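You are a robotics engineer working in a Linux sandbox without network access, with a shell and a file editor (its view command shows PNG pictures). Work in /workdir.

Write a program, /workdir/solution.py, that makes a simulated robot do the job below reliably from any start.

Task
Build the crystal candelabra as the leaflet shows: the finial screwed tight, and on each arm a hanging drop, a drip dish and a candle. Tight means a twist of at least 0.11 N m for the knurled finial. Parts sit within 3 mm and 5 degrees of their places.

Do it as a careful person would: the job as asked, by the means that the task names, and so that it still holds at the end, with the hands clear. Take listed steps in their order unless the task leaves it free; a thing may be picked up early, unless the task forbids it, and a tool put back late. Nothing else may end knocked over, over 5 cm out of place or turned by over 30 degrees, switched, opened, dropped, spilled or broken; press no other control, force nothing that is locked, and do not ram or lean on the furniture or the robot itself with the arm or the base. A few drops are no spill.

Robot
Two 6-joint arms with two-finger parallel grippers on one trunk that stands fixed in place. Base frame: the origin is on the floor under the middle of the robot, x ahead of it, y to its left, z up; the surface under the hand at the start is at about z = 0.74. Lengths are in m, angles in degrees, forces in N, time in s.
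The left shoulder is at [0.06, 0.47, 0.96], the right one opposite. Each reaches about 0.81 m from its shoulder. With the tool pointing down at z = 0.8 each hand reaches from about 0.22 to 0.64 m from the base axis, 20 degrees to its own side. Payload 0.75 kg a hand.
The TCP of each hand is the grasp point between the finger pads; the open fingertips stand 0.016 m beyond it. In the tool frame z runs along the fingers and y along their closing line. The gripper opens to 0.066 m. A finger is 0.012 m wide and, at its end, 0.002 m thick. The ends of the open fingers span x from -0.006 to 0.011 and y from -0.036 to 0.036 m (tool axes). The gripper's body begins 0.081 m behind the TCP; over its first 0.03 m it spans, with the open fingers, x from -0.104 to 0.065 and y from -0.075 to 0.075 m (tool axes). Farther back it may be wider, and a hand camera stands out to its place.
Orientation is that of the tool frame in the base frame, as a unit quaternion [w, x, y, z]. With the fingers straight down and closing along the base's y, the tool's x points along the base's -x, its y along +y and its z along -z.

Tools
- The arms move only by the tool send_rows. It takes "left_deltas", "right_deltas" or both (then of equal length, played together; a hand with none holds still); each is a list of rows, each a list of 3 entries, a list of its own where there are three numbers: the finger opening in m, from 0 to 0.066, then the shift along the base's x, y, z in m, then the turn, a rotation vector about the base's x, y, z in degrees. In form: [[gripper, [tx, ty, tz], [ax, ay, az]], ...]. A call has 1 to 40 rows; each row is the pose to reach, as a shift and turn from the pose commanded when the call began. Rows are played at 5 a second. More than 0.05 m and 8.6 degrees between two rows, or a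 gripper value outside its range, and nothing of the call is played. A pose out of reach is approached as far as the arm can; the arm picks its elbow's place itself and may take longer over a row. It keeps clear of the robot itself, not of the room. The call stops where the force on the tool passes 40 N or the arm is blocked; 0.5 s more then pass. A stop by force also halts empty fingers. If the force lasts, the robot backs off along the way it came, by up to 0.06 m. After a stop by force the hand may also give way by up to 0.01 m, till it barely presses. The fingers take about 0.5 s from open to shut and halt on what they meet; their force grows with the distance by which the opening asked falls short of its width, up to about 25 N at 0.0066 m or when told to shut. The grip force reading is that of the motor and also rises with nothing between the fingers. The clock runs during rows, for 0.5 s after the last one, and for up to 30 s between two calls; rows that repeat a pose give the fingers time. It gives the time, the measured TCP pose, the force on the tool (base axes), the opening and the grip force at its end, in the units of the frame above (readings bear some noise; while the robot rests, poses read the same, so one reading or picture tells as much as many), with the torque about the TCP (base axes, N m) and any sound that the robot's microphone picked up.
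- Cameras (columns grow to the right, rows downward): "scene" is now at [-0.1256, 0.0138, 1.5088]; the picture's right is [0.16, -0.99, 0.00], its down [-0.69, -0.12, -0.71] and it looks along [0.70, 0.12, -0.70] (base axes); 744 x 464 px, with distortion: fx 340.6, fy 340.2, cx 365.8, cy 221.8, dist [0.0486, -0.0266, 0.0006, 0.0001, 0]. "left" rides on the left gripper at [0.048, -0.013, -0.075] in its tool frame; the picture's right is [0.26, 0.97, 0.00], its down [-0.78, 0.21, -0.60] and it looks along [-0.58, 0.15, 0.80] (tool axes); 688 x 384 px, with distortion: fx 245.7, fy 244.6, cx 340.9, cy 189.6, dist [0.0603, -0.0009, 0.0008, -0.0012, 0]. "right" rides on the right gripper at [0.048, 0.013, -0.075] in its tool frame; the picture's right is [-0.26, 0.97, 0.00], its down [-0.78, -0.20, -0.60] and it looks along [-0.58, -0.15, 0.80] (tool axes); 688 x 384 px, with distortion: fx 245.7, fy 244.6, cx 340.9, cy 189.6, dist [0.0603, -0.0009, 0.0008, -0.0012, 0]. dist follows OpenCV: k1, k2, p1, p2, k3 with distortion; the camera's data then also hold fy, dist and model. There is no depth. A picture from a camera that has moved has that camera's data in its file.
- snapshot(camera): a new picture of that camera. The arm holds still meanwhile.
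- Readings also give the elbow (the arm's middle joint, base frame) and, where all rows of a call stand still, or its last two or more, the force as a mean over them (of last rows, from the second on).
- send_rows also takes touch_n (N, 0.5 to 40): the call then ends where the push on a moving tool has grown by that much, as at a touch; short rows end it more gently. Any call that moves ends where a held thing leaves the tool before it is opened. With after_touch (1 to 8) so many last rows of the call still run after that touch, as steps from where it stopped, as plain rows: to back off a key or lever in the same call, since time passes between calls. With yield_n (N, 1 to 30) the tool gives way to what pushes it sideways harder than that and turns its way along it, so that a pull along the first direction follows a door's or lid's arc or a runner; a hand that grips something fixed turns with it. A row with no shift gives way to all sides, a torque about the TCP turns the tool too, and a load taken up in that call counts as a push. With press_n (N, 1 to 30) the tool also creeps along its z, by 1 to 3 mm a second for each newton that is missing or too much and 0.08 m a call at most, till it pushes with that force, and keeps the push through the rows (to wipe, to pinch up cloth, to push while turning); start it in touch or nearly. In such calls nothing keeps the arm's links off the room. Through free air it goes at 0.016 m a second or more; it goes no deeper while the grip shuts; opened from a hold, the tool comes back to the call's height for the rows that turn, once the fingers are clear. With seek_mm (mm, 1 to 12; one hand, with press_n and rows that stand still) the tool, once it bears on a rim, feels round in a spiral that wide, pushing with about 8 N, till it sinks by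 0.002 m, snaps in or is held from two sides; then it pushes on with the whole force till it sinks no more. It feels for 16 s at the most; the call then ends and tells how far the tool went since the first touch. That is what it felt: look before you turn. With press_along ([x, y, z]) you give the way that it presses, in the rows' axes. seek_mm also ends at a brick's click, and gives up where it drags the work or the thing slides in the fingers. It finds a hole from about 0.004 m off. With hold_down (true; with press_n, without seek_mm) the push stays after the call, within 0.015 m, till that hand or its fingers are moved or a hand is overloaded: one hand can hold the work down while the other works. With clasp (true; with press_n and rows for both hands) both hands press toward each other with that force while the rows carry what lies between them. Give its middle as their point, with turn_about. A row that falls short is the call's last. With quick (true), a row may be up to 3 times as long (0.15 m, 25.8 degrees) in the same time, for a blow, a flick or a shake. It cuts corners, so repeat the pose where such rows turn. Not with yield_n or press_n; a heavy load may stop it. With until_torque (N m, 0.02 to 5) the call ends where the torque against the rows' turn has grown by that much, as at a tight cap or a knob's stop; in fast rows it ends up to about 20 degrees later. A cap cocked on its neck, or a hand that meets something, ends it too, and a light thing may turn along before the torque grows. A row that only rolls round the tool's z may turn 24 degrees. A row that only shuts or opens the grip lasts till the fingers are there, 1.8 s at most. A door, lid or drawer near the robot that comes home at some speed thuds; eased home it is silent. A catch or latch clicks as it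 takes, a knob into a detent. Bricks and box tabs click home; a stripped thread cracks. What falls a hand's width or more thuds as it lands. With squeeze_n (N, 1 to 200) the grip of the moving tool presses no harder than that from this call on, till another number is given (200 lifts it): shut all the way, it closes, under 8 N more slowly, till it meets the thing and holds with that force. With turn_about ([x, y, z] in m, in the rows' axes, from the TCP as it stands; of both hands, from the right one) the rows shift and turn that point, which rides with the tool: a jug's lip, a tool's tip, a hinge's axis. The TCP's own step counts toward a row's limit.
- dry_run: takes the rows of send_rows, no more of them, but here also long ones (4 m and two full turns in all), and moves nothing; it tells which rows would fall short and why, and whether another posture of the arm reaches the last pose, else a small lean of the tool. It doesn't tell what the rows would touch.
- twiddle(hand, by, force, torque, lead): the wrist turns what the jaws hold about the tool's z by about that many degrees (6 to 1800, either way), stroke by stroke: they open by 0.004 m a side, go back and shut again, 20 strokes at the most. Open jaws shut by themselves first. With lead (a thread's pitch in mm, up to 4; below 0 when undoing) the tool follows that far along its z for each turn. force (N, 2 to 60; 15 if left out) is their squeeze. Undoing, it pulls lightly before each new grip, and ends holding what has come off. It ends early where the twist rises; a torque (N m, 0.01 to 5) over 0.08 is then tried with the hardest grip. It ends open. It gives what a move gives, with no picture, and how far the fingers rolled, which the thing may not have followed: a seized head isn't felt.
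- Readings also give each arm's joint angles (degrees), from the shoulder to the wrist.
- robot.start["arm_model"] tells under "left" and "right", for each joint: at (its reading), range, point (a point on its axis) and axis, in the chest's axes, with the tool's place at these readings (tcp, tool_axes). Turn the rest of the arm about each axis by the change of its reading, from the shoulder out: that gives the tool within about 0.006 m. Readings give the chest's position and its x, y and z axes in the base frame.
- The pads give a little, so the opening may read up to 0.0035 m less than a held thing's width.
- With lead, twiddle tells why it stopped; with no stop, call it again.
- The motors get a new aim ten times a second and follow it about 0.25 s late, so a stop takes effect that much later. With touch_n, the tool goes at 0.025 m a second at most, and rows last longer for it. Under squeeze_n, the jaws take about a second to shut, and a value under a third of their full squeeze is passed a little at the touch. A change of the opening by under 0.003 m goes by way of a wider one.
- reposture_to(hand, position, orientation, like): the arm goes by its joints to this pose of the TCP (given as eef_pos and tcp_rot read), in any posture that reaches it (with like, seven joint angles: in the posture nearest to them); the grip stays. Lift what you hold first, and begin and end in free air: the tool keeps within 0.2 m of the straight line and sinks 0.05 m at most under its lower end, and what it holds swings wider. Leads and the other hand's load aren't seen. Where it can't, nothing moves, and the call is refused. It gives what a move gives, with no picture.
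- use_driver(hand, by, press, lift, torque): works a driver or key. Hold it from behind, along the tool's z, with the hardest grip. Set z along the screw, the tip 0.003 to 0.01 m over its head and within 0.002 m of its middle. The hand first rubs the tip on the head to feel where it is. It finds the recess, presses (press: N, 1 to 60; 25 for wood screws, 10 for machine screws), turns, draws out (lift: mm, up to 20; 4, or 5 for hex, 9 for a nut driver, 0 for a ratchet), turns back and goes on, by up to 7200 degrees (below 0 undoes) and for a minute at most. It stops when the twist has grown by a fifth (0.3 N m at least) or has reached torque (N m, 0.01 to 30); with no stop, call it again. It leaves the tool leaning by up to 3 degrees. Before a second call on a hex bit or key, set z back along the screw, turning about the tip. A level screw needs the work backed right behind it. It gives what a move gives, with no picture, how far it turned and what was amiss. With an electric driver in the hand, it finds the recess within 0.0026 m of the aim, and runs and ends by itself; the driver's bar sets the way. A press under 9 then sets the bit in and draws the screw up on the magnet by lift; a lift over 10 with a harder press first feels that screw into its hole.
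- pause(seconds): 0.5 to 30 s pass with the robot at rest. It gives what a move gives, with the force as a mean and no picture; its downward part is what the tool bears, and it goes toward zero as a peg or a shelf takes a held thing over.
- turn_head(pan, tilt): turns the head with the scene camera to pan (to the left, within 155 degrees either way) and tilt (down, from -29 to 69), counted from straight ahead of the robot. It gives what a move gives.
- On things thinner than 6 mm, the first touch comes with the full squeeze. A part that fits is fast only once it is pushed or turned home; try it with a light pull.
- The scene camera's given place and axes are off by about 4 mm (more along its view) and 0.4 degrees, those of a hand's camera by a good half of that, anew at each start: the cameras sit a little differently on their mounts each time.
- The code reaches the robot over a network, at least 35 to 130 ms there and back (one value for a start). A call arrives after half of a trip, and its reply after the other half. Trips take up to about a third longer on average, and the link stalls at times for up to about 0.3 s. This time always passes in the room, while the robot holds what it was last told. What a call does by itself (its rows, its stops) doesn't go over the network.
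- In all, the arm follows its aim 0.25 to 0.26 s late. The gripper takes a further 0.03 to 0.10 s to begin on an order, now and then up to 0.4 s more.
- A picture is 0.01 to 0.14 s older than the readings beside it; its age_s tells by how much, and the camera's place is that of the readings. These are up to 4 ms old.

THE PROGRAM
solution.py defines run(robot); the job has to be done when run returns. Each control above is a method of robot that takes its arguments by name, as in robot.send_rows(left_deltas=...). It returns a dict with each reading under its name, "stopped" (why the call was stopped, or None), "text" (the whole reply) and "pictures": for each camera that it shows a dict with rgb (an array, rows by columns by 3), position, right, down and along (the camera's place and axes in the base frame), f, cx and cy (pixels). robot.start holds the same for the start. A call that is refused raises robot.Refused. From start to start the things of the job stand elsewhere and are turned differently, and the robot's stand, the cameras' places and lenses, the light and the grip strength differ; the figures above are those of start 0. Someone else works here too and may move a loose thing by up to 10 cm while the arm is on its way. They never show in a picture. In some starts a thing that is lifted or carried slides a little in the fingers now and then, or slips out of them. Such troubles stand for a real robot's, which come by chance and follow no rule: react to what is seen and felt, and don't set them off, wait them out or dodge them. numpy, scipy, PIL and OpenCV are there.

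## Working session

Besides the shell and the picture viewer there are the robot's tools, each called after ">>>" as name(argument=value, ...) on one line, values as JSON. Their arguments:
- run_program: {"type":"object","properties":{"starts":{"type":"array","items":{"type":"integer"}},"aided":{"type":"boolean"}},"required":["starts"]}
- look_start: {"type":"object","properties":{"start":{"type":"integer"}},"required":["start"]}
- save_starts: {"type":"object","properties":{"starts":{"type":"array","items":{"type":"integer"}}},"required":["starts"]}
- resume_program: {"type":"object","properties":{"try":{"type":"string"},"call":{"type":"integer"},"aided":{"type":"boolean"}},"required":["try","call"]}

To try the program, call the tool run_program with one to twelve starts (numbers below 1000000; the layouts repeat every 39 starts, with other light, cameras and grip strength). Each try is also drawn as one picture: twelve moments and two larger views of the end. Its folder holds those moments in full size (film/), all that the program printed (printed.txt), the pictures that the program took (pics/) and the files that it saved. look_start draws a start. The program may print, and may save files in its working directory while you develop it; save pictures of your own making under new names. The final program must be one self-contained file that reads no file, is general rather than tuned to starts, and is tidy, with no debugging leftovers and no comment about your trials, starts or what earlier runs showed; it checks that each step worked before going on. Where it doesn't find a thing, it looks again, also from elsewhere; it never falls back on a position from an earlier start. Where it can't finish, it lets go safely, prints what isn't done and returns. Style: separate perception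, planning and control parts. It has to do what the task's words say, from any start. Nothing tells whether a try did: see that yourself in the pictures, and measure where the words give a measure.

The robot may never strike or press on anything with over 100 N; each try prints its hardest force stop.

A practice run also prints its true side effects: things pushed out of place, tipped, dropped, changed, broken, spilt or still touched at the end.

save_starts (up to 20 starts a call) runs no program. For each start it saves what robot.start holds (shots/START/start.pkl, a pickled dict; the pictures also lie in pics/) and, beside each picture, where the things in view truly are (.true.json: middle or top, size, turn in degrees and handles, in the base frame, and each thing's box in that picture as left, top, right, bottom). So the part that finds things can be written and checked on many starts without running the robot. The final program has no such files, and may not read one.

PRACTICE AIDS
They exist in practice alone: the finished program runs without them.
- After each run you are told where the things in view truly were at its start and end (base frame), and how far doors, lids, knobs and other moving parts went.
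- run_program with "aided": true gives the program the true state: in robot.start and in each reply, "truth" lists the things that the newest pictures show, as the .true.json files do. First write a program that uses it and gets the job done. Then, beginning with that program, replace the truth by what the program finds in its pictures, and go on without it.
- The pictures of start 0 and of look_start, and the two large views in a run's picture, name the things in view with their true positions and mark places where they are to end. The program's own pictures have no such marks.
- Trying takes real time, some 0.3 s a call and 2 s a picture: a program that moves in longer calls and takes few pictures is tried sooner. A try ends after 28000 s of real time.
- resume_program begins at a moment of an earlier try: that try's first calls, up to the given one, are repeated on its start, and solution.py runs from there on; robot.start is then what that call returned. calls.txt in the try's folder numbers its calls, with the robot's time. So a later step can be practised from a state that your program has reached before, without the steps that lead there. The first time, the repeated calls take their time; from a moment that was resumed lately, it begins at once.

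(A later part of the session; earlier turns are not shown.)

```bash
mkdir -p /workdir/dev && cd /workdir && cat > dev/base0.py <<'E'
import numpy as np, pickle, time
from scipy.spatial.transform import Rotation as Rot
def q2R(q): return Rot.from_quat([q[1],q[2],q[3],q[0]]).as_matrix()
def R2q(R):
    q=Rot.from_matrix(R).as_quat(); return [q[3],q[0],q[1],q[2]]
def unit(v): v=np.asarray(v,float); return v/np.linalg.norm(v)
def toolR(yaw,lean,roll=0):
    # fingers down, leaning outward by `lean` toward heading yaw
    return Rot.from_euler('z',yaw,degrees=True).as_matrix()@Rot.from_euler('y',180-lean,degrees=True).as_matrix()@Rot.from_euler('z',roll,degrees=True).as_matrix()
LOG=[]
class Arm:
    def __init__(s,robot,side):
        s.r=robot; s.side=side; s.last=robot.start
        s.p=np.array(robot.start[side+'_eef_pos'],float); s.R=q2R(robot.start[side+'_tcp_rot']); s.g=0.066
    def pose(s): return np.array(s.last[s.side+'_eef_pos']),q2R(s.last[s.side+'_tcp_rot'])
    def rows(s,p,R,g,step=0.04,astep=8):
        d=np.asarray(p)-s.p; rv=Rot.from_matrix(R@s.R.T).as_rotvec(degrees=True)
        n=int(max(1,np.ceil(np.linalg.norm(d)/step),np.ceil(np.linalg.norm(rv)/astep)))
        return [[g,list(d*(i+1)/n),list(rv*(i+1)/n)] for i in range(n)]
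    def go(s,p=None,R=None,g=None,step=0.04,hold=1,**kw):
        p=s.p if p is None else np.asarray(p,float); R=s.R if R is None else R; g=s.g if g is None else g
        rows=s.rows(p,R,g,step); rows+=[rows[-1]]*hold
        r=s.r.send_rows(**{s.side+'_deltas':rows},**kw)
        s.last=r; s.p=p.copy(); s.R=R.copy(); s.g=g
        mp,mR=s.pose()
        print(s.side,'go',np.round(p,3),'err',np.round((mp-p)*1e3,1),np.round(Rot.from_matrix(mR@R.T).as_rotvec(degrees=True),1),'F',r[s.side+'_wrist_force'],'open',r[s.side+'_opening'],r['stopped'],list(r.get('pictures',{})))
        return r
def snap(robot,cam,tag=''):
    r=robot.snapshot(camera=cam); LOG.append((tag,cam,{k:v for k,v in r.items()})); return r
def dump():
    pickle.dump(LOG,open('log.pkl','wb'))
E
cat > dev/e1.py <<'E'
CAM={'left':(np.array([0.048,-0.013,-0.075]),unit([-0.58,0.15,0.80])),'right':(np.array([0.048,0.013,-0.075]),unit([-0.58,-0.15,0.80]))}
def look(robot,A,target,yaw,lean,dist,tag):
    R=toolR(yaw,lean); c,a=CAM[A.side]
    a=unit([-0.75,a[1],0.65]) if tag.startswith('leaf') else unit([-0.2,a[1],1])
    p=np.array(target)-R@(c+a*dist)
    A.go(p,R); return snap(robot,A.side,tag)
def run(robot):
    T=robot.start['truth']; print(T if not isinstance(T,list) else T[:1])
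    L=Arm(robot,'left'); Rr=Arm(robot,'right')
    L.go([0.25,0.55,1.1],toolR(20,0)); r=Rr.go([0.25,-0.55,1.1],toolR(-20,0)); print(r['text'])
    print(robot.turn_head(pan=5,tilt=42)['text'])
    snap(robot,'scene','over')
    for p,yaw,lean in [([0.5,0.2,1.1],-20,10),([0.58,0.15,1.05],-20,25),([0.62,0.15,1.02],-20,45),([0.60,0.1,1.05],-20,30),([0.62,0.15,0.95],-20,35)]:
        L.go(p,toolR(yaw,lean)); snap(robot,'left','leaf')
    dump()
E
cat dev/base0.py dev/e1.py > solution.py; python3 - <<'E'
from PIL import Image
im=Image.open('/workdir/shots/11/pics/000_scene.png'); im.resize((1488,928),Image.LANCZOS).save('/tmp/a.png')
E
```

```text
(no output)
```

View /tmp/a.png

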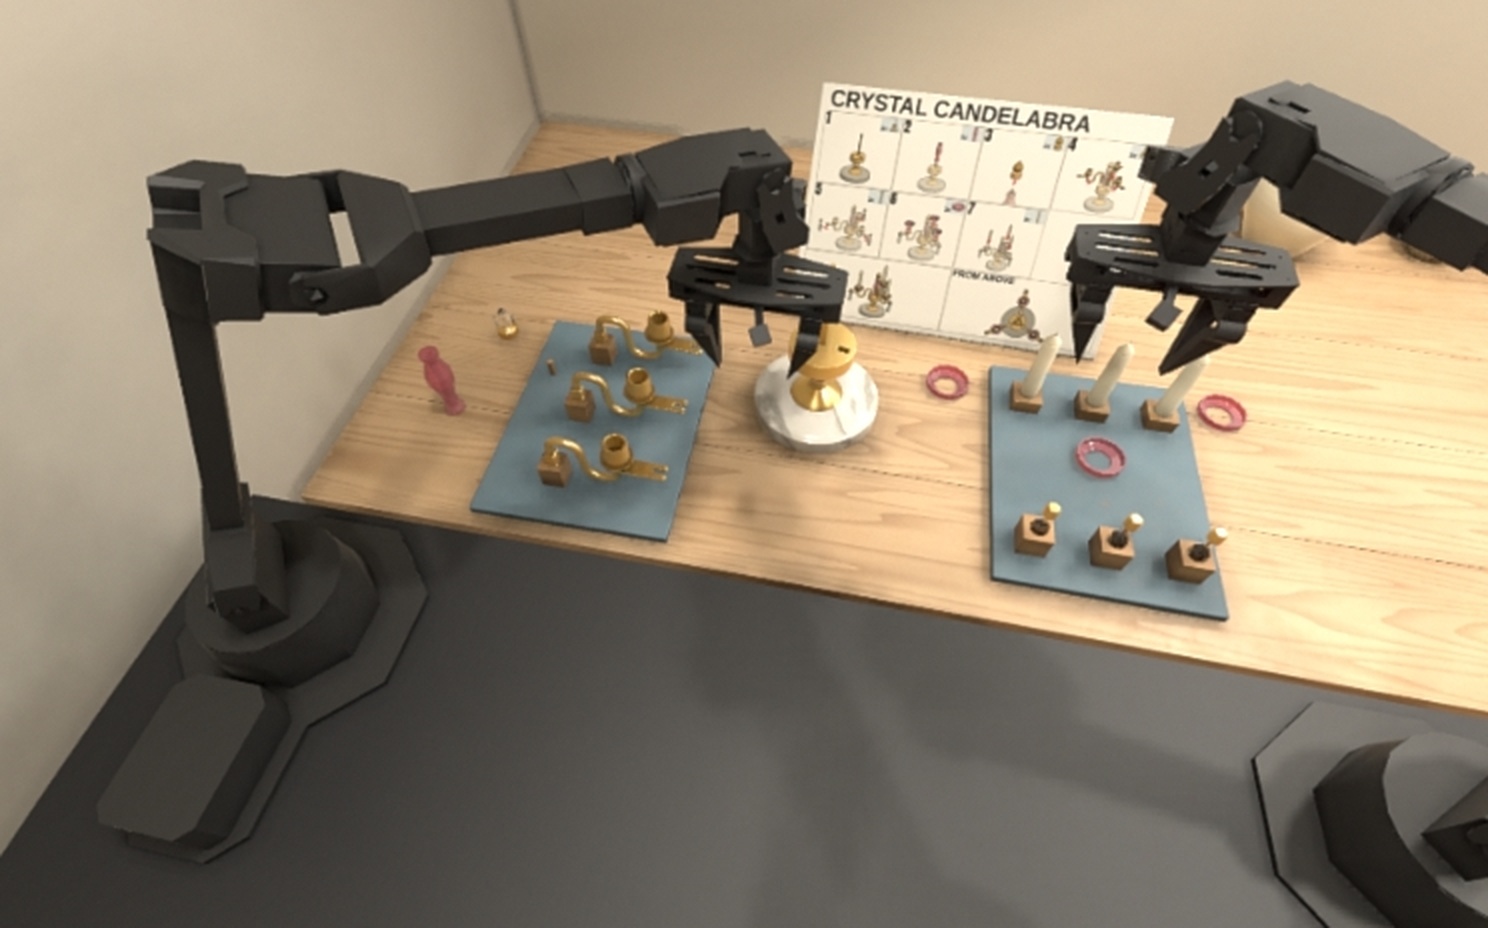

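```bash
cd /workdir && cat > dev/cam0.py <<'E'
import numpy as np, cv2, pickle
def K(p): return np.array([[p['f'],0,p['cx']],[0,p['fy'],p['cy']],[0,0,1]])
def Rc(p):
    R=np.array([p['right'],p['down'],p['along']],float).T; u,_,v=np.linalg.svd(R); return u@v
def ray(p,uv):
    n=cv2.undistortPoints(np.array(uv,float).reshape(-1,1,2),K(p),np.array(p['dist'],float)).reshape(-1,2)
    d=np.c_[n,np.ones(len(n))]@Rc(p).T
    return d/np.linalg.norm(d,axis=1,keepdims=True)
def onz(p,uv,z):
    d=ray(p,uv); o=np.array(p['position']); return o+d*((z-o[2])/d[:,2:3])
def proj(p,X):
    Y=(np.array(X,float).reshape(-1,3)-p['position'])@Rc(p)
    return cv2.projectPoints(Y,np.zeros(3),np.zeros(3),K(p),np.array(p['dist'],float))[0].reshape(-1,2)
E
python3 - <<'E'
import sys; sys.path.insert(0,'/workdir/dev')
from cam0 import *
p=pickle.load(open('/workdir/shots/11/start.pkl','rb'))['pictures']['scene']
print(onz(p,[(548,180),(420,161)],0.742))
for z in (0.9,0.95,1.0): print(onz(p,[(411.5,41.5),(586,59)],z))
E
```

```text
[[ 0.66008519 -0.34253972  0.742     ]
 [ 0.66717149  0.0136704   0.742     ]]
[[ 1.03021032  0.10099852  0.9       ]
 [ 1.02261843 -0.41910137  0.9       ]]
[[ 0.93268097  0.09376004  0.95      ]
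 [ 0.92572513 -0.3827658   0.95      ]]
[[ 0.83515162  0.08652156  1.        ]
 [ 0.82883183 -0.34643023  1.        ]]
```

```bash
cd /workdir && cat > dev/e1.py <<'E'
def run(robot):
    L=Arm(robot,'left'); Rr=Arm(robot,'right')
    L.go([0.25,0.55,1.1],toolR(20,0)); r=Rr.go([0.25,-0.55,1.1],toolR(-20,0)); print(r['text'])
    print(robot.turn_head(pan=5,tilt=42)['text'])
    snap(robot,'scene','over')
    Rr.go([0.5,-0.3,1.05],toolR(0,50))
    for p in [[0.70,-0.28,0.97],[0.70,-0.18,0.97],[0.70,-0.08,0.97],[0.70,0.0,0.97],[0.67,0.0,0.90],[0.67,-0.1,0.90],[0.67,-0.2,0.90],[0.65,-0.2,0.85],[0.65,-0.1,0.85]]:
        Rr.go(p,toolR(10,55)); snap(robot,'right','leaf')
    Rr.go([0.6,-0.1,1.05],toolR(0,50))
    dump()
E
cat dev/base0.py dev/e1.py > solution.py
```

```text
(no output)
```

>>> run_program(starts=[11], aided=true)

```text
start 11: the program ran to its end; ended at 25 s after 24 calls; force stops 0; side effects: none; picture: runs/004_start11/film.png
truly, at the start (base frame, m): candelabra stand middle [0.49, 0.038, 0.857], turned -75.0 degrees; scroll arm middle [0.308, 0.262, 0.804], turned -89.0 degrees; crystal drop middle [0.325, -0.225, 0.794], turned -90.0 degrees; pink drip dish middle [0.556, -0.13, 0.747], turned 47.0 degrees; cream candle middle [0.535, -0.225, 0.815], turned -90.0 degrees; scroll arm middle [0.408, 0.263, 0.804], turned -89.0 degrees; crystal drop middle [0.326, -0.305, 0.794], turned -90.0 degrees; pink drip dish middle [0.456, -0.309, 0.761], turned -90.0 degrees; cream candle middle [0.535, -0.305, 0.815], turned -90.0 degrees; scroll arm middle [0.508, 0.265, 0.804], turned -89.0 degrees; crystal drop middle [0.326, -0.385, 0.794], turned -90.0 degrees; pink drip dish middle [0.569, -0.47, 0.747], turned -53.0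 degrees; cream candle middle [0.535, -0.385, 0.815], turned -90.0 degrees; pink glass column middle [0.395, 0.505, 0.792], turned 52.0 degrees; knurled finial middle [0.538, 0.486, 0.765], turned -41.0 degrees; candle board middle [0.435, -0.305, 0.764], turned -90.0 degrees
truly, at the end (base frame, m): candelabra stand middle [0.49, 0.038, 0.857], turned -75.0 degrees; scroll arm middle [0.308, 0.262, 0.804], turned -89.0 degrees; crystal drop middle [0.325, -0.225, 0.794], turned -90.0 degrees; pink drip dish middle [0.556, -0.13, 0.747], turned 47.0 degrees; cream candle middle [0.535, -0.225, 0.815], turned -92.0 degrees; scroll arm middle [0.408, 0.263, 0.804], turned -89.0 degrees; crystal drop middle [0.326, -0.305, 0.794], turned -90.0 degrees; pink drip dish middle [0.456, -0.309, 0.761], turned -90.0 degrees; cream candle middle [0.535, -0.305, 0.815], turned -90.0 degrees; scroll arm middle [0.508, 0.265, 0.804], turned -89.0 degrees; crystal drop middle [0.326, -0.385, 0.794], turned -90.0 degrees; pink drip dish middle [0.569, -0.47, 0.747], turned -53.0 degrees; cream candle middle [0.535, -0.385, 0.815], turned -90.0 degrees; pink glass column middle [0.395, 0.505, 0.792], turned 52.0 degrees; knurled finial middle [0.538, 0.486, 0.765], turned -41.0 degrees; leaflet middle [0.742, -0.116, 0.873], turned -92.0 degrees
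 -28.1, 0.0, 108.4, 1.0, 99.7, -3.7]
left_elbow: [-0.019, 0.4342, 1.2528]
right_eef_pos: [0.2501, -0.5508, 1.0999]
right_tcp_rot: [-0.005, 0.175, 0.985, 0.007]
right_wrist_force: [2.1, -0.5, -5.8]
right_torque: [-0.14, -0.32, -0.02]
right_opening: 0.0659
right_grasp_force: 0.1
right_joint angles: [-23.6, -27.8, 0.0, 108.9, 0.6, 99.7, -3.5]
right_elbow: [-0.0204, -0.435, 1.2518]
right joints allow a turn about the tool's z of: [170.0, -170.0]
chest position: [0.0, 0.0001, 0.9599]
chest axes: [[1.0, 0.0, 0.0], [0.0, 1.0, 0.0], [0.0, 0.0, 1.0]]
head pan, tilt: [11.3, 53.3]
time: 7.2
left_eef_pos: [0.2507, 0.5508, 1.1041]
left_tcp_rot: [0.003, -0.174, 0.985, -0.007]
left_wrist_force: [-2.0, -3.6, -5.2]
left_torque: [0.14, -0.25, 0.04]
left_opening: 0.0661
left_grasp_force: 0.0
left_joint angles: [-23.9, -28.1, 0.0, 108.3, 1.0, 99.7, -3.7]
left_elbow: [-0.019, 0.4342, 1.2528]
right_eef_pos: [0.2501, -0.5509, 1.1003]
right_tcp_rot: [-0.005, 0.175, 0.985, 0.007]
right_wrist_force: [1.4, 0.8, -5.2]
right_torque: [-0.16, -0.23, -0.03]
right_opening: 0.0659
right_grasp_force: 0.1
right_joint angles: [-23.7, -27.8, 0.0, 108.8, 0.6, 99.7, -3.5]
right_elbow: [-0.0204, -0.435, 1.2518]
chest position: [0.0, 0.0001, 0.9599]
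chest axes: [[1.0, 0.0, 0.0], [0.0, 1.0, 0.0], [0.0, 0.0, 1.0]]
head pan, tilt: [5.0, 42.1]
right go [ 0.5  -0.3   1.05] err [-3.4 -3.3 -2.4] [0.1 0.1 0.2] F [-8.5, -4.7, -1.1] open 0.0659 None []
right go [ 0.7  -0.28  0.97] err [-1.9 -0.2 -6. ] [0.1 0.5 0.3] F [-13.7, -5.1, 0.5] open 0.0659 None []
right go [ 0.7  -0.18  0.97] err [-2.1 -1.4 -5.1] [0.3 0.3 0.5] F [-16.5, -9.8, -0.4] open 0.0659 None []
right go [ 0.7  -0.08  0.97] err [-3.7 -6.  -5.7] [0.  0.3 0.6] F [-8.8, -7.9, 1.0] open 0.0659 None []
right go [0.7  0.   0.97] err [ -4.  -84.4  -6. ] [0.1 0.2 0.4] F [-5.0, -6.1, 1.7] open 0.0659 None []
right go [0.67 0.   0.9 ] err [ -8.2 -86.  -32.8] [-1.4  2.1  0.2] F [18.5, 15.1, -5.1] open 0.0659 None []
right go [ 0.67 -0.1   0.9 ] err [ -5.7 -82.3 -27.7] [-1.   1.9  0.5] F [13.1, 10.8, -6.5] open 0.0659 None []
right go [ 0.67 -0.2   0.9 ] err [ -6.1 -82.6 -25.5] [-0.4  2.   0.5] F [12.4, 6.0, -8.6] open 0.0659 None []
right go [ 0.65 -0.2   0.85] err [ -3.3 -84.4   3.1] [ 0.7 -0.2  0.6] F [1.9, -1.2, 3.9] open 0.0659 None []
right go [ 0.65 -0.1   0.85] err [ -7.7 -87.4  -2.9] [0.4 0.3 0.6] F [-10.6, -6.7, 6.0] open 0.0659 None []
right go [ 0.6  -0.1   1.05] err [ -0.4 -83.5 -27.7] [-1.1  1.7  0.7] F [1.2, -0.1, -6.6] open 0.0659 None []
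```

```bash
cd /workdir && ls runs/004_start11 runs/004_start11/pics | tr '\n' ' '; cat runs/004_start11/calls.txt | cut -c1-200 | head -30; cat > dev/mont.py <<'E'
import sys,cv2,numpy as np
def mont(ims,cols,out='/tmp/a.png',scale=1.0):
    ims=[cv2.resize(i,None,fx=scale,fy=scale,interpolation=cv2.INTER_AREA if scale<1 else cv2.INTER_CUBIC) for i in ims]
    h=max(i.shape[0] for i in ims); w=max(i.shape[1] for i in ims)
    rows=(len(ims)+cols-1)//cols
    M=np.zeros((rows*h,cols*w,3),np.uint8)
    for k,i in enumerate(ims): M[k//cols*h:k//cols*h+i.shape[0],k%cols*w:k%cols*w+i.shape[1]]=i
    cv2.imwrite(out,M)
if __name__=='__main__':
    cols=int(sys.argv[1]); sc=float(sys.argv[2]); rot=sys.argv[3]=='r'
    ims=[]
    for f in sys.argv[4:]:
        i=cv2.imread(f)
        if rot and 'scene' not in f: i=i[::-1,::-1].copy()
        cv2.putText(i,f.split('/')[-1][:-4],(3,14),0,0.5,(0,255,0),1); ims.append(i)
    mont(ims,cols,scale=sc)
E
python3 dev/mont.py 3 0.75 r $(ls runs/004_start11/pics/*right.png | tail -9)
```

```text
runs/004_start11: calls.txt film film.png log.pkl pics printed.txt solution.py  runs/004_start11/pics: 000_left.json 000_left.png 000_right.json 000_right.png 000_scene.json 000_scene.png 005_scene.json 005_scene.png 008_right.json 008_right.png 011_right.json 011_right.png 013_right.json 013_right.png 015_right.json 015_right.png 017_right.json 017_right.png 020_right.json 020_right.png 022_right.json 022_right.png 024_right.json 024_right.png 026_right.json 026_right.png 1 3.2 s send_rows
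2 5.8 s send_rows
3 7.2 s turn_head
4 7.2 s snapshot
5 9.9 s send_rows
6 11.9 s send_rows
7 12.0 s snapshot
8 13.4 s send_rows
9 13.5 s snapshot
10 14.7 s send_rows
11 14.9 s snapshot
12 15.8 s send_rows
13 15.9 s snapshot
14 17.2 s send_rows
15 17.3 s snapshot
16 18.7 s send_rows
17 18.8 s snapshot
18 20.2 s send_rows
19 20.3 s snapshot
20 21.6 s send_rows
21 21.7 s snapshot
22 23.2 s send_rows
23 23.3 s snapshot
24 25.3 s send_rows
```

View /tmp/a.png

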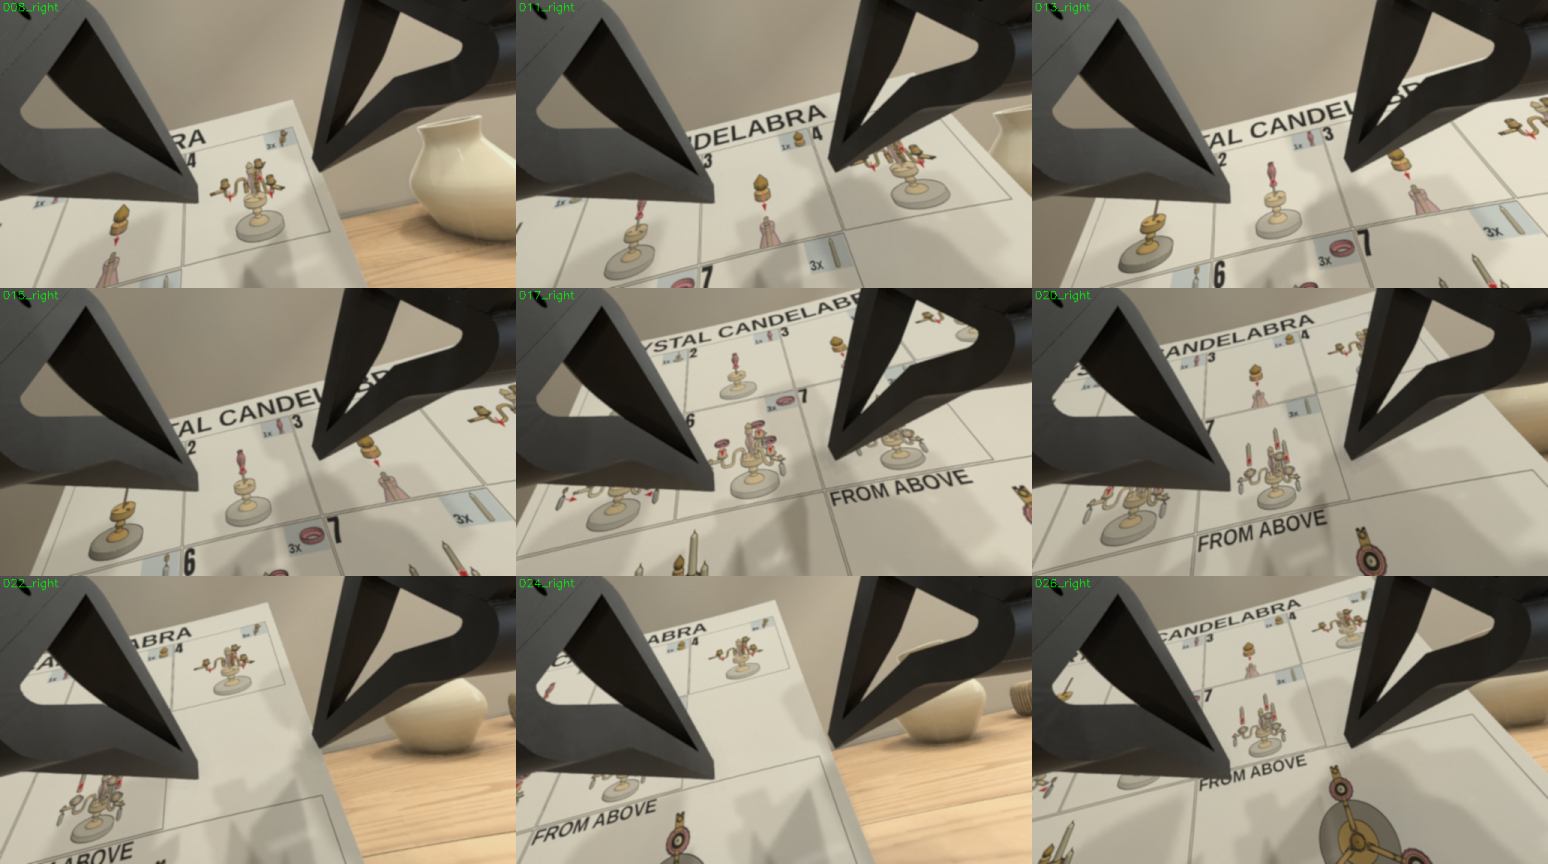

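```bash
cd /workdir && python3 - <<'E'
import cv2,sys
sys.path.insert(0,'dev')
from mont import mont
def c(n,x,y,w=130):
    i=cv2.imread(f'runs/004_start11/pics/{n}_right.png')[::-1,::-1]
    x=int(x/0.75);y=int(y/0.75); y=min(y,384-w//2)
    return i[y-w//2:y+w//2,x-w//2:x+w//2].copy()
mont([c('013',245,200),c('011',245,210),c('008',250,195),c('017',232,165),c('020',245,180),c('020',95,220),c('017',95,220),c('026',300,240)],4,scale=3)
E
```

```text
(no output)
```

View /tmp/a.png

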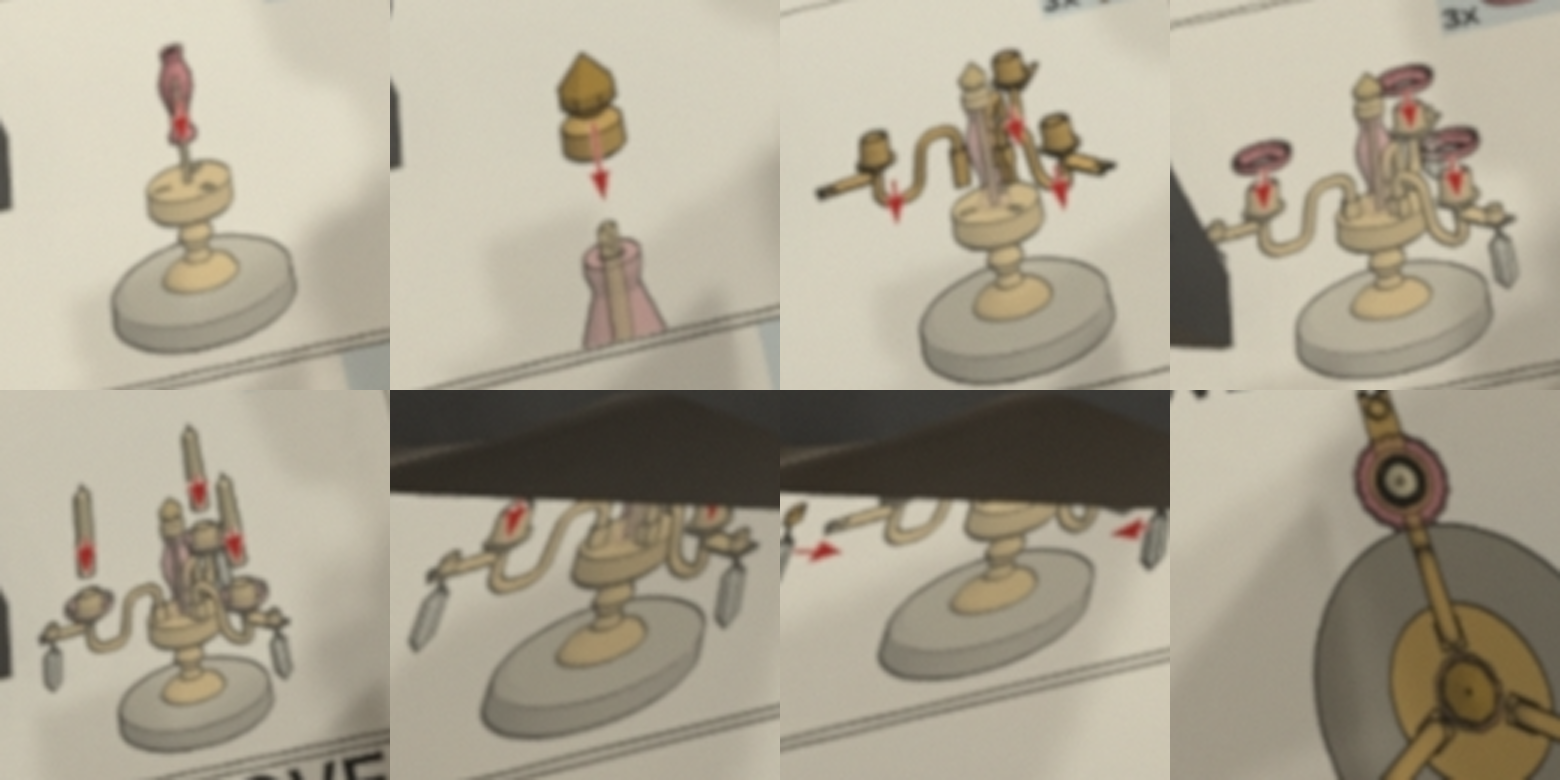

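```bash
cd /workdir && cat > dev/kin0.py <<'E'
def Rx(a): c,s=np.cos(np.radians(a)),np.sin(np.radians(a)); return np.array([[1,0,0],[0,c,-s],[0,s,c]])
def Ry(a): c,s=np.cos(np.radians(a)),np.sin(np.radians(a)); return np.array([[c,0,s],[0,1,0],[-s,0,c]])
def Rz(a): c,s=np.cos(np.radians(a)),np.sin(np.radians(a)); return np.array([[c,-s,0],[s,c,0],[0,0,1]])
SG={'left':-1,'right':1}
def fk(side,q):
    s=SG[side]; q1,q2,_,q4,q5,q6,q7=q
    S=np.array([0.06,-0.47*s,0.96]); A=Rz(s*q1)@Ry(q2); E=S+A@[0.06,0,0.3]
    B=A@Ry(q4-90); W=E+B@[0.3,0,0]; C=B@Rx(s*q5)@Ry(q6)@Rx(s*q7)@Ry(90)
    return W+C@[0,0,0.2],C
def ik(side,p,R):
    s=SG[side]; S=np.array([0.06,-0.47*s,0.96]); W=np.asarray(p)-0.2*R[:,2]-S
    h=np.degrees(np.arctan2(W[1],W[0])); r=np.hypot(W[0],W[1]); d=np.linalg.norm(W); a=np.hypot(0.06,0.3); b=0.3
    if d>a+b-0.002: return None
    el=np.degrees(np.arccos((a*a+b*b-d*d)/(2*a*b))); al=np.degrees(np.arccos((a*a+d*d-b*b)/(2*a*d)))
    off=np.degrees(np.arctan2(0.06,0.3))
    q2=90-np.degrees(np.arctan2(W[2],r))-al-off; q4=180-el+off
    M=(Rz(h)@Ry(q2+q4-90)).T@R@Ry(-90)
    q6=np.degrees(np.arccos(np.clip(M[0,0],-1,1))); q5=np.degrees(np.arctan2(M[1,0],-M[2,0])); q7=np.degrees(np.arctan2(M[0,1],M[0,2]))
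    q=np.array([s*h,q2,0,q4,s*q5,q6,s*q7])
    if not(-104<q2<70 and q4<178 and q6<124 and abs(q7)<173 and abs(q5)<173): return None
    return q
E
python3 - <<'E'
import pickle
exec(open('/workdir/dev/base0.py').read()); exec(open('/workdir/dev/kin0.py').read())
for s in range(4):
    d=pickle.load(open(f'/workdir/shots/{s}/start.pkl','rb'))
    for side in SG:
        q=d[side+'_joint angles']; p,R=fk(side,q)
        print(np.round((p-d[side+'_eef_pos'])*1e3,1),np.round(Rot.from_matrix(R@q2R(d[side+'_tcp_rot']).T).as_rotvec(degrees=True),2),q,np.round(ik(side,np.array(d[side+'_eef_pos']),q2R(d[side+'_tcp_rot'])),1))
ch=[pickle.load(open(f'/workdir/shots/{s}/start.pkl','rb')) for s in range(39)]
print(np.array([c['chest position'] for c in ch]).std(0), [ (c['pictures']['left']['f'],c['pictures']['scene']['f']) for c in ch[:10]])
for c in ch[:4]:
  for side in SG:
    R=q2R(c[side+'_tcp_rot']); p=c['pictures'][side]; print(np.round(R.T@(p['position']-c[side+'_eef_pos']),4),np.round(R.T@p['along'],3),np.round(R.T@p['right'],3),p['cx'],p['cy'],p['dist'])
E
```

```text
[ 0.1 -0.2 -0.2] [-0.03 -0.01 -0.15] [56.2, 47.5, 0.0, 28.4, -1.2, 104.4, 57.7] [ 56.2  47.4   0.   28.5  -1.2 104.4  57.9]
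[ 0.2 -0.1  0. ] [-0.03  0.09  0.09] [19.5, -16.3, 0.0, 106.6, -0.1, 90.2, 19.3] [ 1.950e+01 -1.640e+01  0.000e+00  1.067e+02 -1.000e-01  9.010e+01
  1.940e+01]
[ 0.4 -0.1 -0.2] [ 0.06  0.03 -0.  ] [52.4, 19.4, 0.0, 72.1, 0.0, 89.3, 52.4] [52.4 19.3  0.  72.2  0.  89.2 52.4]
[ 0.4  0.2 -0.1] [ 0.13 -0.08  0.09] [41.0, 9.3, 0.0, 83.6, 0.0, 87.6, 40.8] [41.   9.3  0.  83.6 -0.  87.8 40.9]
[-0.2 -0.2 -0.1] [ 0.09  0.09 -0.1 ] [38.1, -2.7, 0.0, 85.1, 0.0, 98.3, 38.0] [38.  -2.8  0.  85.2  0.  98.2 38. ]
[0.6 0.2 0.1] [ 0.02 -0.02  0.09] [56.7, 39.7, 0.0, 45.1, 0.0, 96.0, 56.5] [56.7 39.6  0.  45.4  0.  95.9 56.6]
[ 0.2 -0.2 -0.4] [ 0.03  0.03 -0.09] [50.4, 8.6, 0.0, 75.6, -0.1, 96.5, 50.3] [50.4  8.5  0.  75.6 -0.1 96.5 50.4]
[ 0.5  0.3 -0.3] [ 0.    0.11 -0.01] [52.0, 17.7, 0.0, 70.1, 0.1, 93.0, 51.9] [52.1 17.5  0.  70.3  0.  92.9 52. ]
[1.07386624e-04 9.30172161e-05 1.15867934e-04] [(245.7, 340.6), (245.7, 323.3), (245.7, 378.3), (245.7, 309.1), (245.7, 391.1), (245.7, 330.0), (245.7, 329.2), (245.7, 331.7), (245.7, 328.1), (245.7, 317.8)]
[ 0.0483 -0.0132 -0.0754] [-0.578  0.153  0.801] [ 0.255  0.967 -0.001] 340.9 189.6 [ 0.0603 -0.0009  0.0008 -0.0012  0.    ]
[ 0.0472  0.0125 -0.0748] [-0.578 -0.151  0.802] [-0.256  0.967 -0.002] 340.9 189.6 [ 0.0603 -0.0009  0.0008 -0.0012  0.    ]
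[ 0.0488 -0.0121 -0.0759] [-0.579  0.154  0.801] [ 0.256  0.967 -0.002] 340.9 189.6 [ 0.0603 -0.0009  0.0008 -0.0012  0.    ]
[ 0.0476  0.0121 -0.0742] [-0.58  -0.15   0.801] [-0.256  0.967 -0.004] 340.9 189.6 [ 0.0603 -0.0009  0.0008 -0.0012  0.    ]
[ 0.0469 -0.0121 -0.0754] [-0.577  0.153  0.802] [ 0.255  0.967 -0.001] 340.9 189.6 [ 0.0603 -0.0009  0.0008 -0.0012  0.    ]
[ 0.0478  0.0128 -0.0746] [-0.577 -0.154  0.802] [-0.256  0.967  0.001] 340.9 189.6 [ 0.0603 -0.0009  0.0008 -0.0012  0.    ]
[ 0.0469 -0.0124 -0.0754] [-0.578  0.152  0.802] [0.255 0.967 0.   ] 340.9 189.6 [ 0.0603 -0.0009  0.0008 -0.0012  0.    ]
[ 0.0478  0.0129 -0.0748] [-0.576 -0.153  0.803] [-0.257  0.967 -0.   ] 340.9 189.6 [ 0.0603 -0.0009  0.0008 -0.0012  0.    ]
```

```bash
cd /workdir && cat > dev/e2.py <<'E'
def look(robot,A,t,yaw,lean,d,tag,roll=0,off=0.0,up=0.08):
    R=toolR(yaw,lean,roll); p=np.array(t)-R@np.array([off,0,d])
    if ik(A.side,p,R) is None or ik(A.side,p+[0,0,up],R) is None: print('unreach',tag,yaw,lean); return
    A.go(p+[0,0,up],R,hold=0); A.go(p,R); snap(robot,A.side,tag); A.go(p+[0,0,up],R,hold=0)
def run(robot):
    L=Arm(robot,'left'); Rr=Arm(robot,'right')
    L.go([0.25,0.55,1.1],toolR(20,0)); r=Rr.go([0.25,-0.55,1.1],toolR(-20,0))
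    robot.turn_head(pan=5,tilt=45)
    snap(robot,'scene','over')
    a=[0.308,0.262,0.82]
    for yaw,lean,d,dy in [(0,0,0.06,0),(0,0,0.05,0.04),(0,0,0.05,-0.04),(0,-20,0.06,0),(0,25,0.06,0),(-90,0,0.06,0),(-90,-25,0.06,-0.04),(90,0,0.06,0),(-45,10,0.06,0)]:
        look(robot,L,np.array(a)+[0,dy,0],yaw,lean,d,'arm')
    for yaw,lean,d in [(0,0,0.08),(0,30,0.06),(0,45,0.06),(-40,30,0.06)]:
        look(robot,L,[0.395,0.505,0.81],yaw,lean,d,'col')
    look(robot,L,[0.395,0.505,0.845],0,-25,0.03,'col')
    for yaw,lean,d in [(0,0,0.05),(0,30,0.04),(30,40,0.04)]:
        look(robot,L,[0.538,0.486,0.78],yaw,lean,d,'fin',up=0.15)
    L.go([0.4,0.3,1.05],toolR(-40,20))
    for yaw,lean,d,z in [(-45,30,0.06,0.89),(-45,50,0.07,0.87),(-10,40,0.07,0.88),(-45,45,0.04,0.97),(-45,25,0.09,0.93)]:
        look(robot,L,[0.49,0.038,z],yaw,lean,d,'stand',up=0.06)
    L.go([0.25,0.55,1.1],toolR(20,0))
    for yaw,lean,d in [(0,0,0.04),(0,25,0.04),(45,20,0.05),(0,-25,0.04)]:
        look(robot,Rr,[0.326,-0.305,0.82],yaw,lean,d,'drop')
    for yaw,lean,d in [(0,0,0.04),(0,-20,0.04),(50,20,0.04)]:
        look(robot,Rr,[0.456,-0.309,0.77],yaw,lean,d,'dish',up=0.12)
    for yaw,lean,d in [(0,30,0.07)]:
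        look(robot,Rr,[0.535,-0.305,0.84],yaw,lean,d,'candle')
    dump()
E
sed -i "s/^        print(s.side,'go'/        if r['stopped'] or np.linalg.norm(mp-p)>0.012: print(s.side,'go'/" dev/base0.py
cat dev/base0.py dev/kin0.py dev/e2.py > solution.py
```

```text
(no output)
```

>>> run_program(starts=[11], aided=true)

```text
start 11: the program ran to its end; ended at 146 s after 126 calls; force stops 0; side effects: none; picture: runs/005_start11/film.png
truly, at the start (base frame, m): candelabra stand middle [0.49, 0.038, 0.857], turned -75.0 degrees; scroll arm middle [0.308, 0.262, 0.804], turned -89.0 degrees; crystal drop middle [0.325, -0.225, 0.794], turned -90.0 degrees; pink drip dish middle [0.556, -0.13, 0.747], turned 47.0 degrees; cream candle middle [0.535, -0.225, 0.815], turned -90.0 degrees; scroll arm middle [0.408, 0.263, 0.804], turned -89.0 degrees; crystal drop middle [0.326, -0.305, 0.794], turned -90.0 degrees; pink drip dish middle [0.456, -0.309, 0.761], turned -90.0 degrees; cream candle middle [0.535, -0.305, 0.815], turned -90.0 degrees; scroll arm middle [0.508, 0.265, 0.804], turned -89.0 degrees; crystal drop middle [0.326, -0.385, 0.794], turned -90.0 degrees; pink drip dish middle [0.569, -0.47, 0.747], turned -53.0 degrees; cream candle middle [0.535, -0.385, 0.815], turned -90.0 degrees; pink glass column middle [0.395, 0.505, 0.792], turned 52.0 degrees; knurled finial middle [0.538, 0.486, 0.765], turned -41.0 degrees; candle board middle [0.435, -0.305, 0.764], turned -90.0 degrees
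truly, at the end (base frame, m): candelabra stand middle [0.49, 0.038, 0.857], turned -75.0 degrees; scroll arm middle [0.308, 0.262, 0.804], turned -89.0 degrees; crystal drop middle [0.325, -0.225, 0.794], turned -90.0 degrees; pink drip dish middle [0.556, -0.13, 0.747], turned 47.0 degrees; cream candle middle [0.535, -0.225, 0.815], turned -90.0 degrees; scroll arm middle [0.408, 0.263, 0.804], turned -89.0 degrees; crystal drop middle [0.326, -0.305, 0.794], turned -90.0 degrees; pink drip dish middle [0.456, -0.309, 0.761], turned -90.0 degrees; cream candle middle [0.535, -0.305, 0.815], turned -90.0 degrees; scroll arm middle [0.508, 0.265, 0.804], turned -89.0 degrees; crystal drop middle [0.326, -0.385, 0.794], turned -90.0 degrees; pink drip dish middle [0.569, -0.47, 0.747], turned -53.0 degrees; cream candle middle [0.535, -0.385, 0.815], turned -90.0 degrees; pink glass column middle [0.395, 0.505, 0.792], turned 52.0 degrees; knurled finial middle [0.538, 0.486, 0.765], turned -41.0 degrees; candle board middle [0.435, -0.305, 0.764], turned -90.0 degrees
left go [0.538 0.486 0.98 ] err [ -1.4  -0.9 -14.9] [-1.3  1.8  0.1] F [-0.9, 0.8, -6.2] open 0.0661 None []
left go [0.469 0.059 1.002] err [ -1.    0.5 -22.8] [ 0.8  2.2 -0.6] F [-0.1, 0.3, -6.4] open 0.0661 None []
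left go [0.452 0.076 0.975] err [  1.6  -0.2 -14.3] [ 1.2  1.8 -1. ] F [10.4, -9.7, -1.3] open 0.0661 None []
left go [0.452 0.076 0.975] err [ -0.6   0.3 -16.6] [ 0.9  2.  -0.5] F [-0.7, 1.6, -6.8] open 0.0661 None []
left go [0.446 0.046 0.994] err [  0.8   1.2 -21.3] [ 1.7  1.1 -0.9] F [-0.5, 0.6, -6.7] open 0.0661 None []
left go [0.47  0.058 1.058] err [  0.3  -2.7 -22.3] [ 1.3  2.2 -0.7] F [-0.9, -0.2, -6.3] open 0.0661 None []
left go [0.47  0.058 1.058] err [ -1.6  -1.5 -19.7] [ 0.9  2.1 -0.9] F [-1.5, 0.3, -7.0] open 0.0661 None []
left go [0.463 0.065 1.012] err [ -1.6   0.6 -12.8] [ 0.7  1.8 -0.7] F [12.9, -12.8, 2.8] open 0.0661 None []
right go [ 0.456 -0.309  0.93 ] err [ -4.6   0.2 -14.5] [-0.2  1.6 -0.1] F [1.4, 0.3, -6.6] open 0.0659 None []
right go [ 0.47  -0.309  0.928] err [ -3.8  -1.2 -15.3] [-0.2  2.  -0.1] F [-0.4, 1.5, -7.3] open 0.0659 None []
right go [ 0.447 -0.319  0.928] err [ -2.4   1.  -14. ] [0.4 2.3 0.3] F [0.3, 1.1, -6.6] open 0.0659 None []
right go [ 0.5   -0.305  0.981] err [ -3.3  -1.  -16.4] [-0.5  1.5  0.4] F [0.9, -0.8, -6.2] open 0.0659 None []
```

```bash
cd /workdir; python3 dev/mont.py 3 0.9 r $(ls runs/005_start11/pics/*left.png | tail -n +2 | head -9)
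```

```text
(no output)
```

View /tmp/a.png

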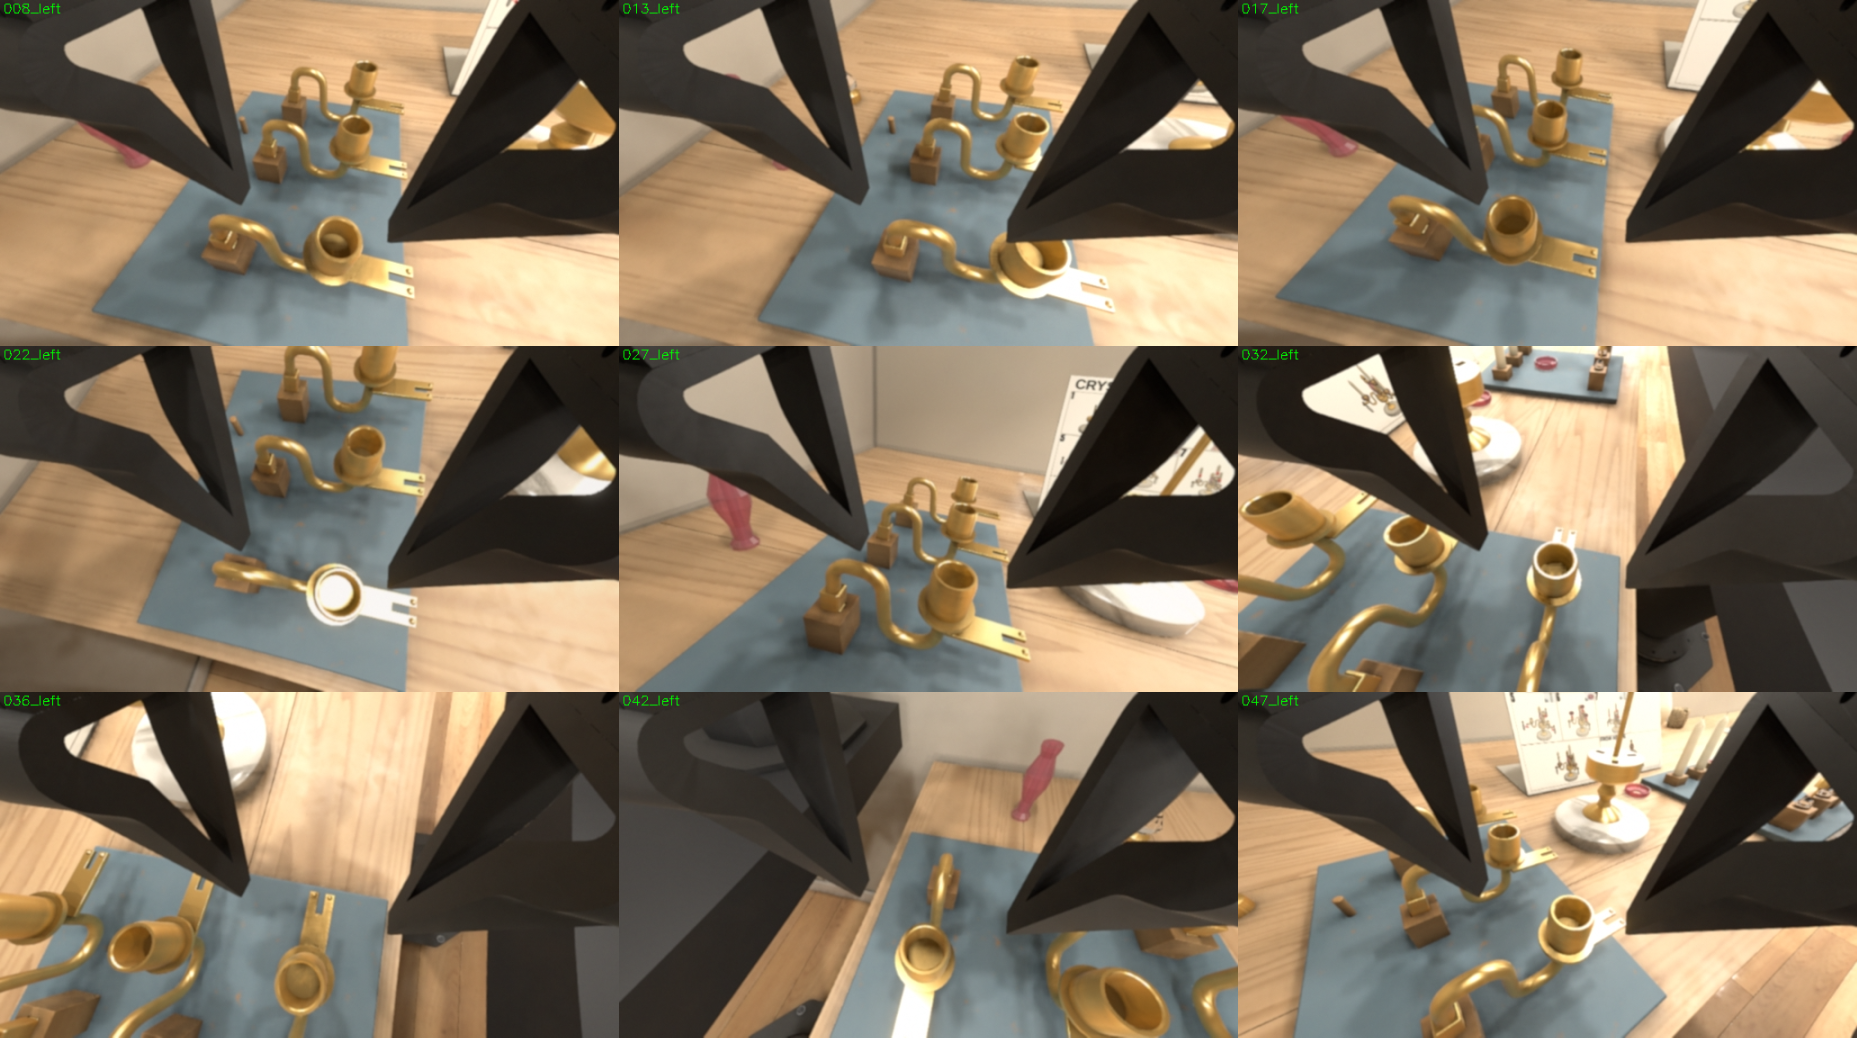

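```bash
cd /workdir && python3 - <<'E'
import cv2,sys,glob
sys.path.insert(0,'dev')
from mont import mont
fs=sorted(glob.glob('runs/005_start11/pics/*left.png'))[10:]+sorted(glob.glob('runs/005_start11/pics/*right.png'))[1:]
ims=[]
for f in fs:
    i=cv2.imread(f)[::-1,::-1][84:384,200:500].copy(); cv2.putText(i,f.split('/')[-1][:-4],(3,14),0,0.5,(0,255,0),1); ims.append(i)
mont(ims,6,scale=1)
E
```

```text
(no output)
```

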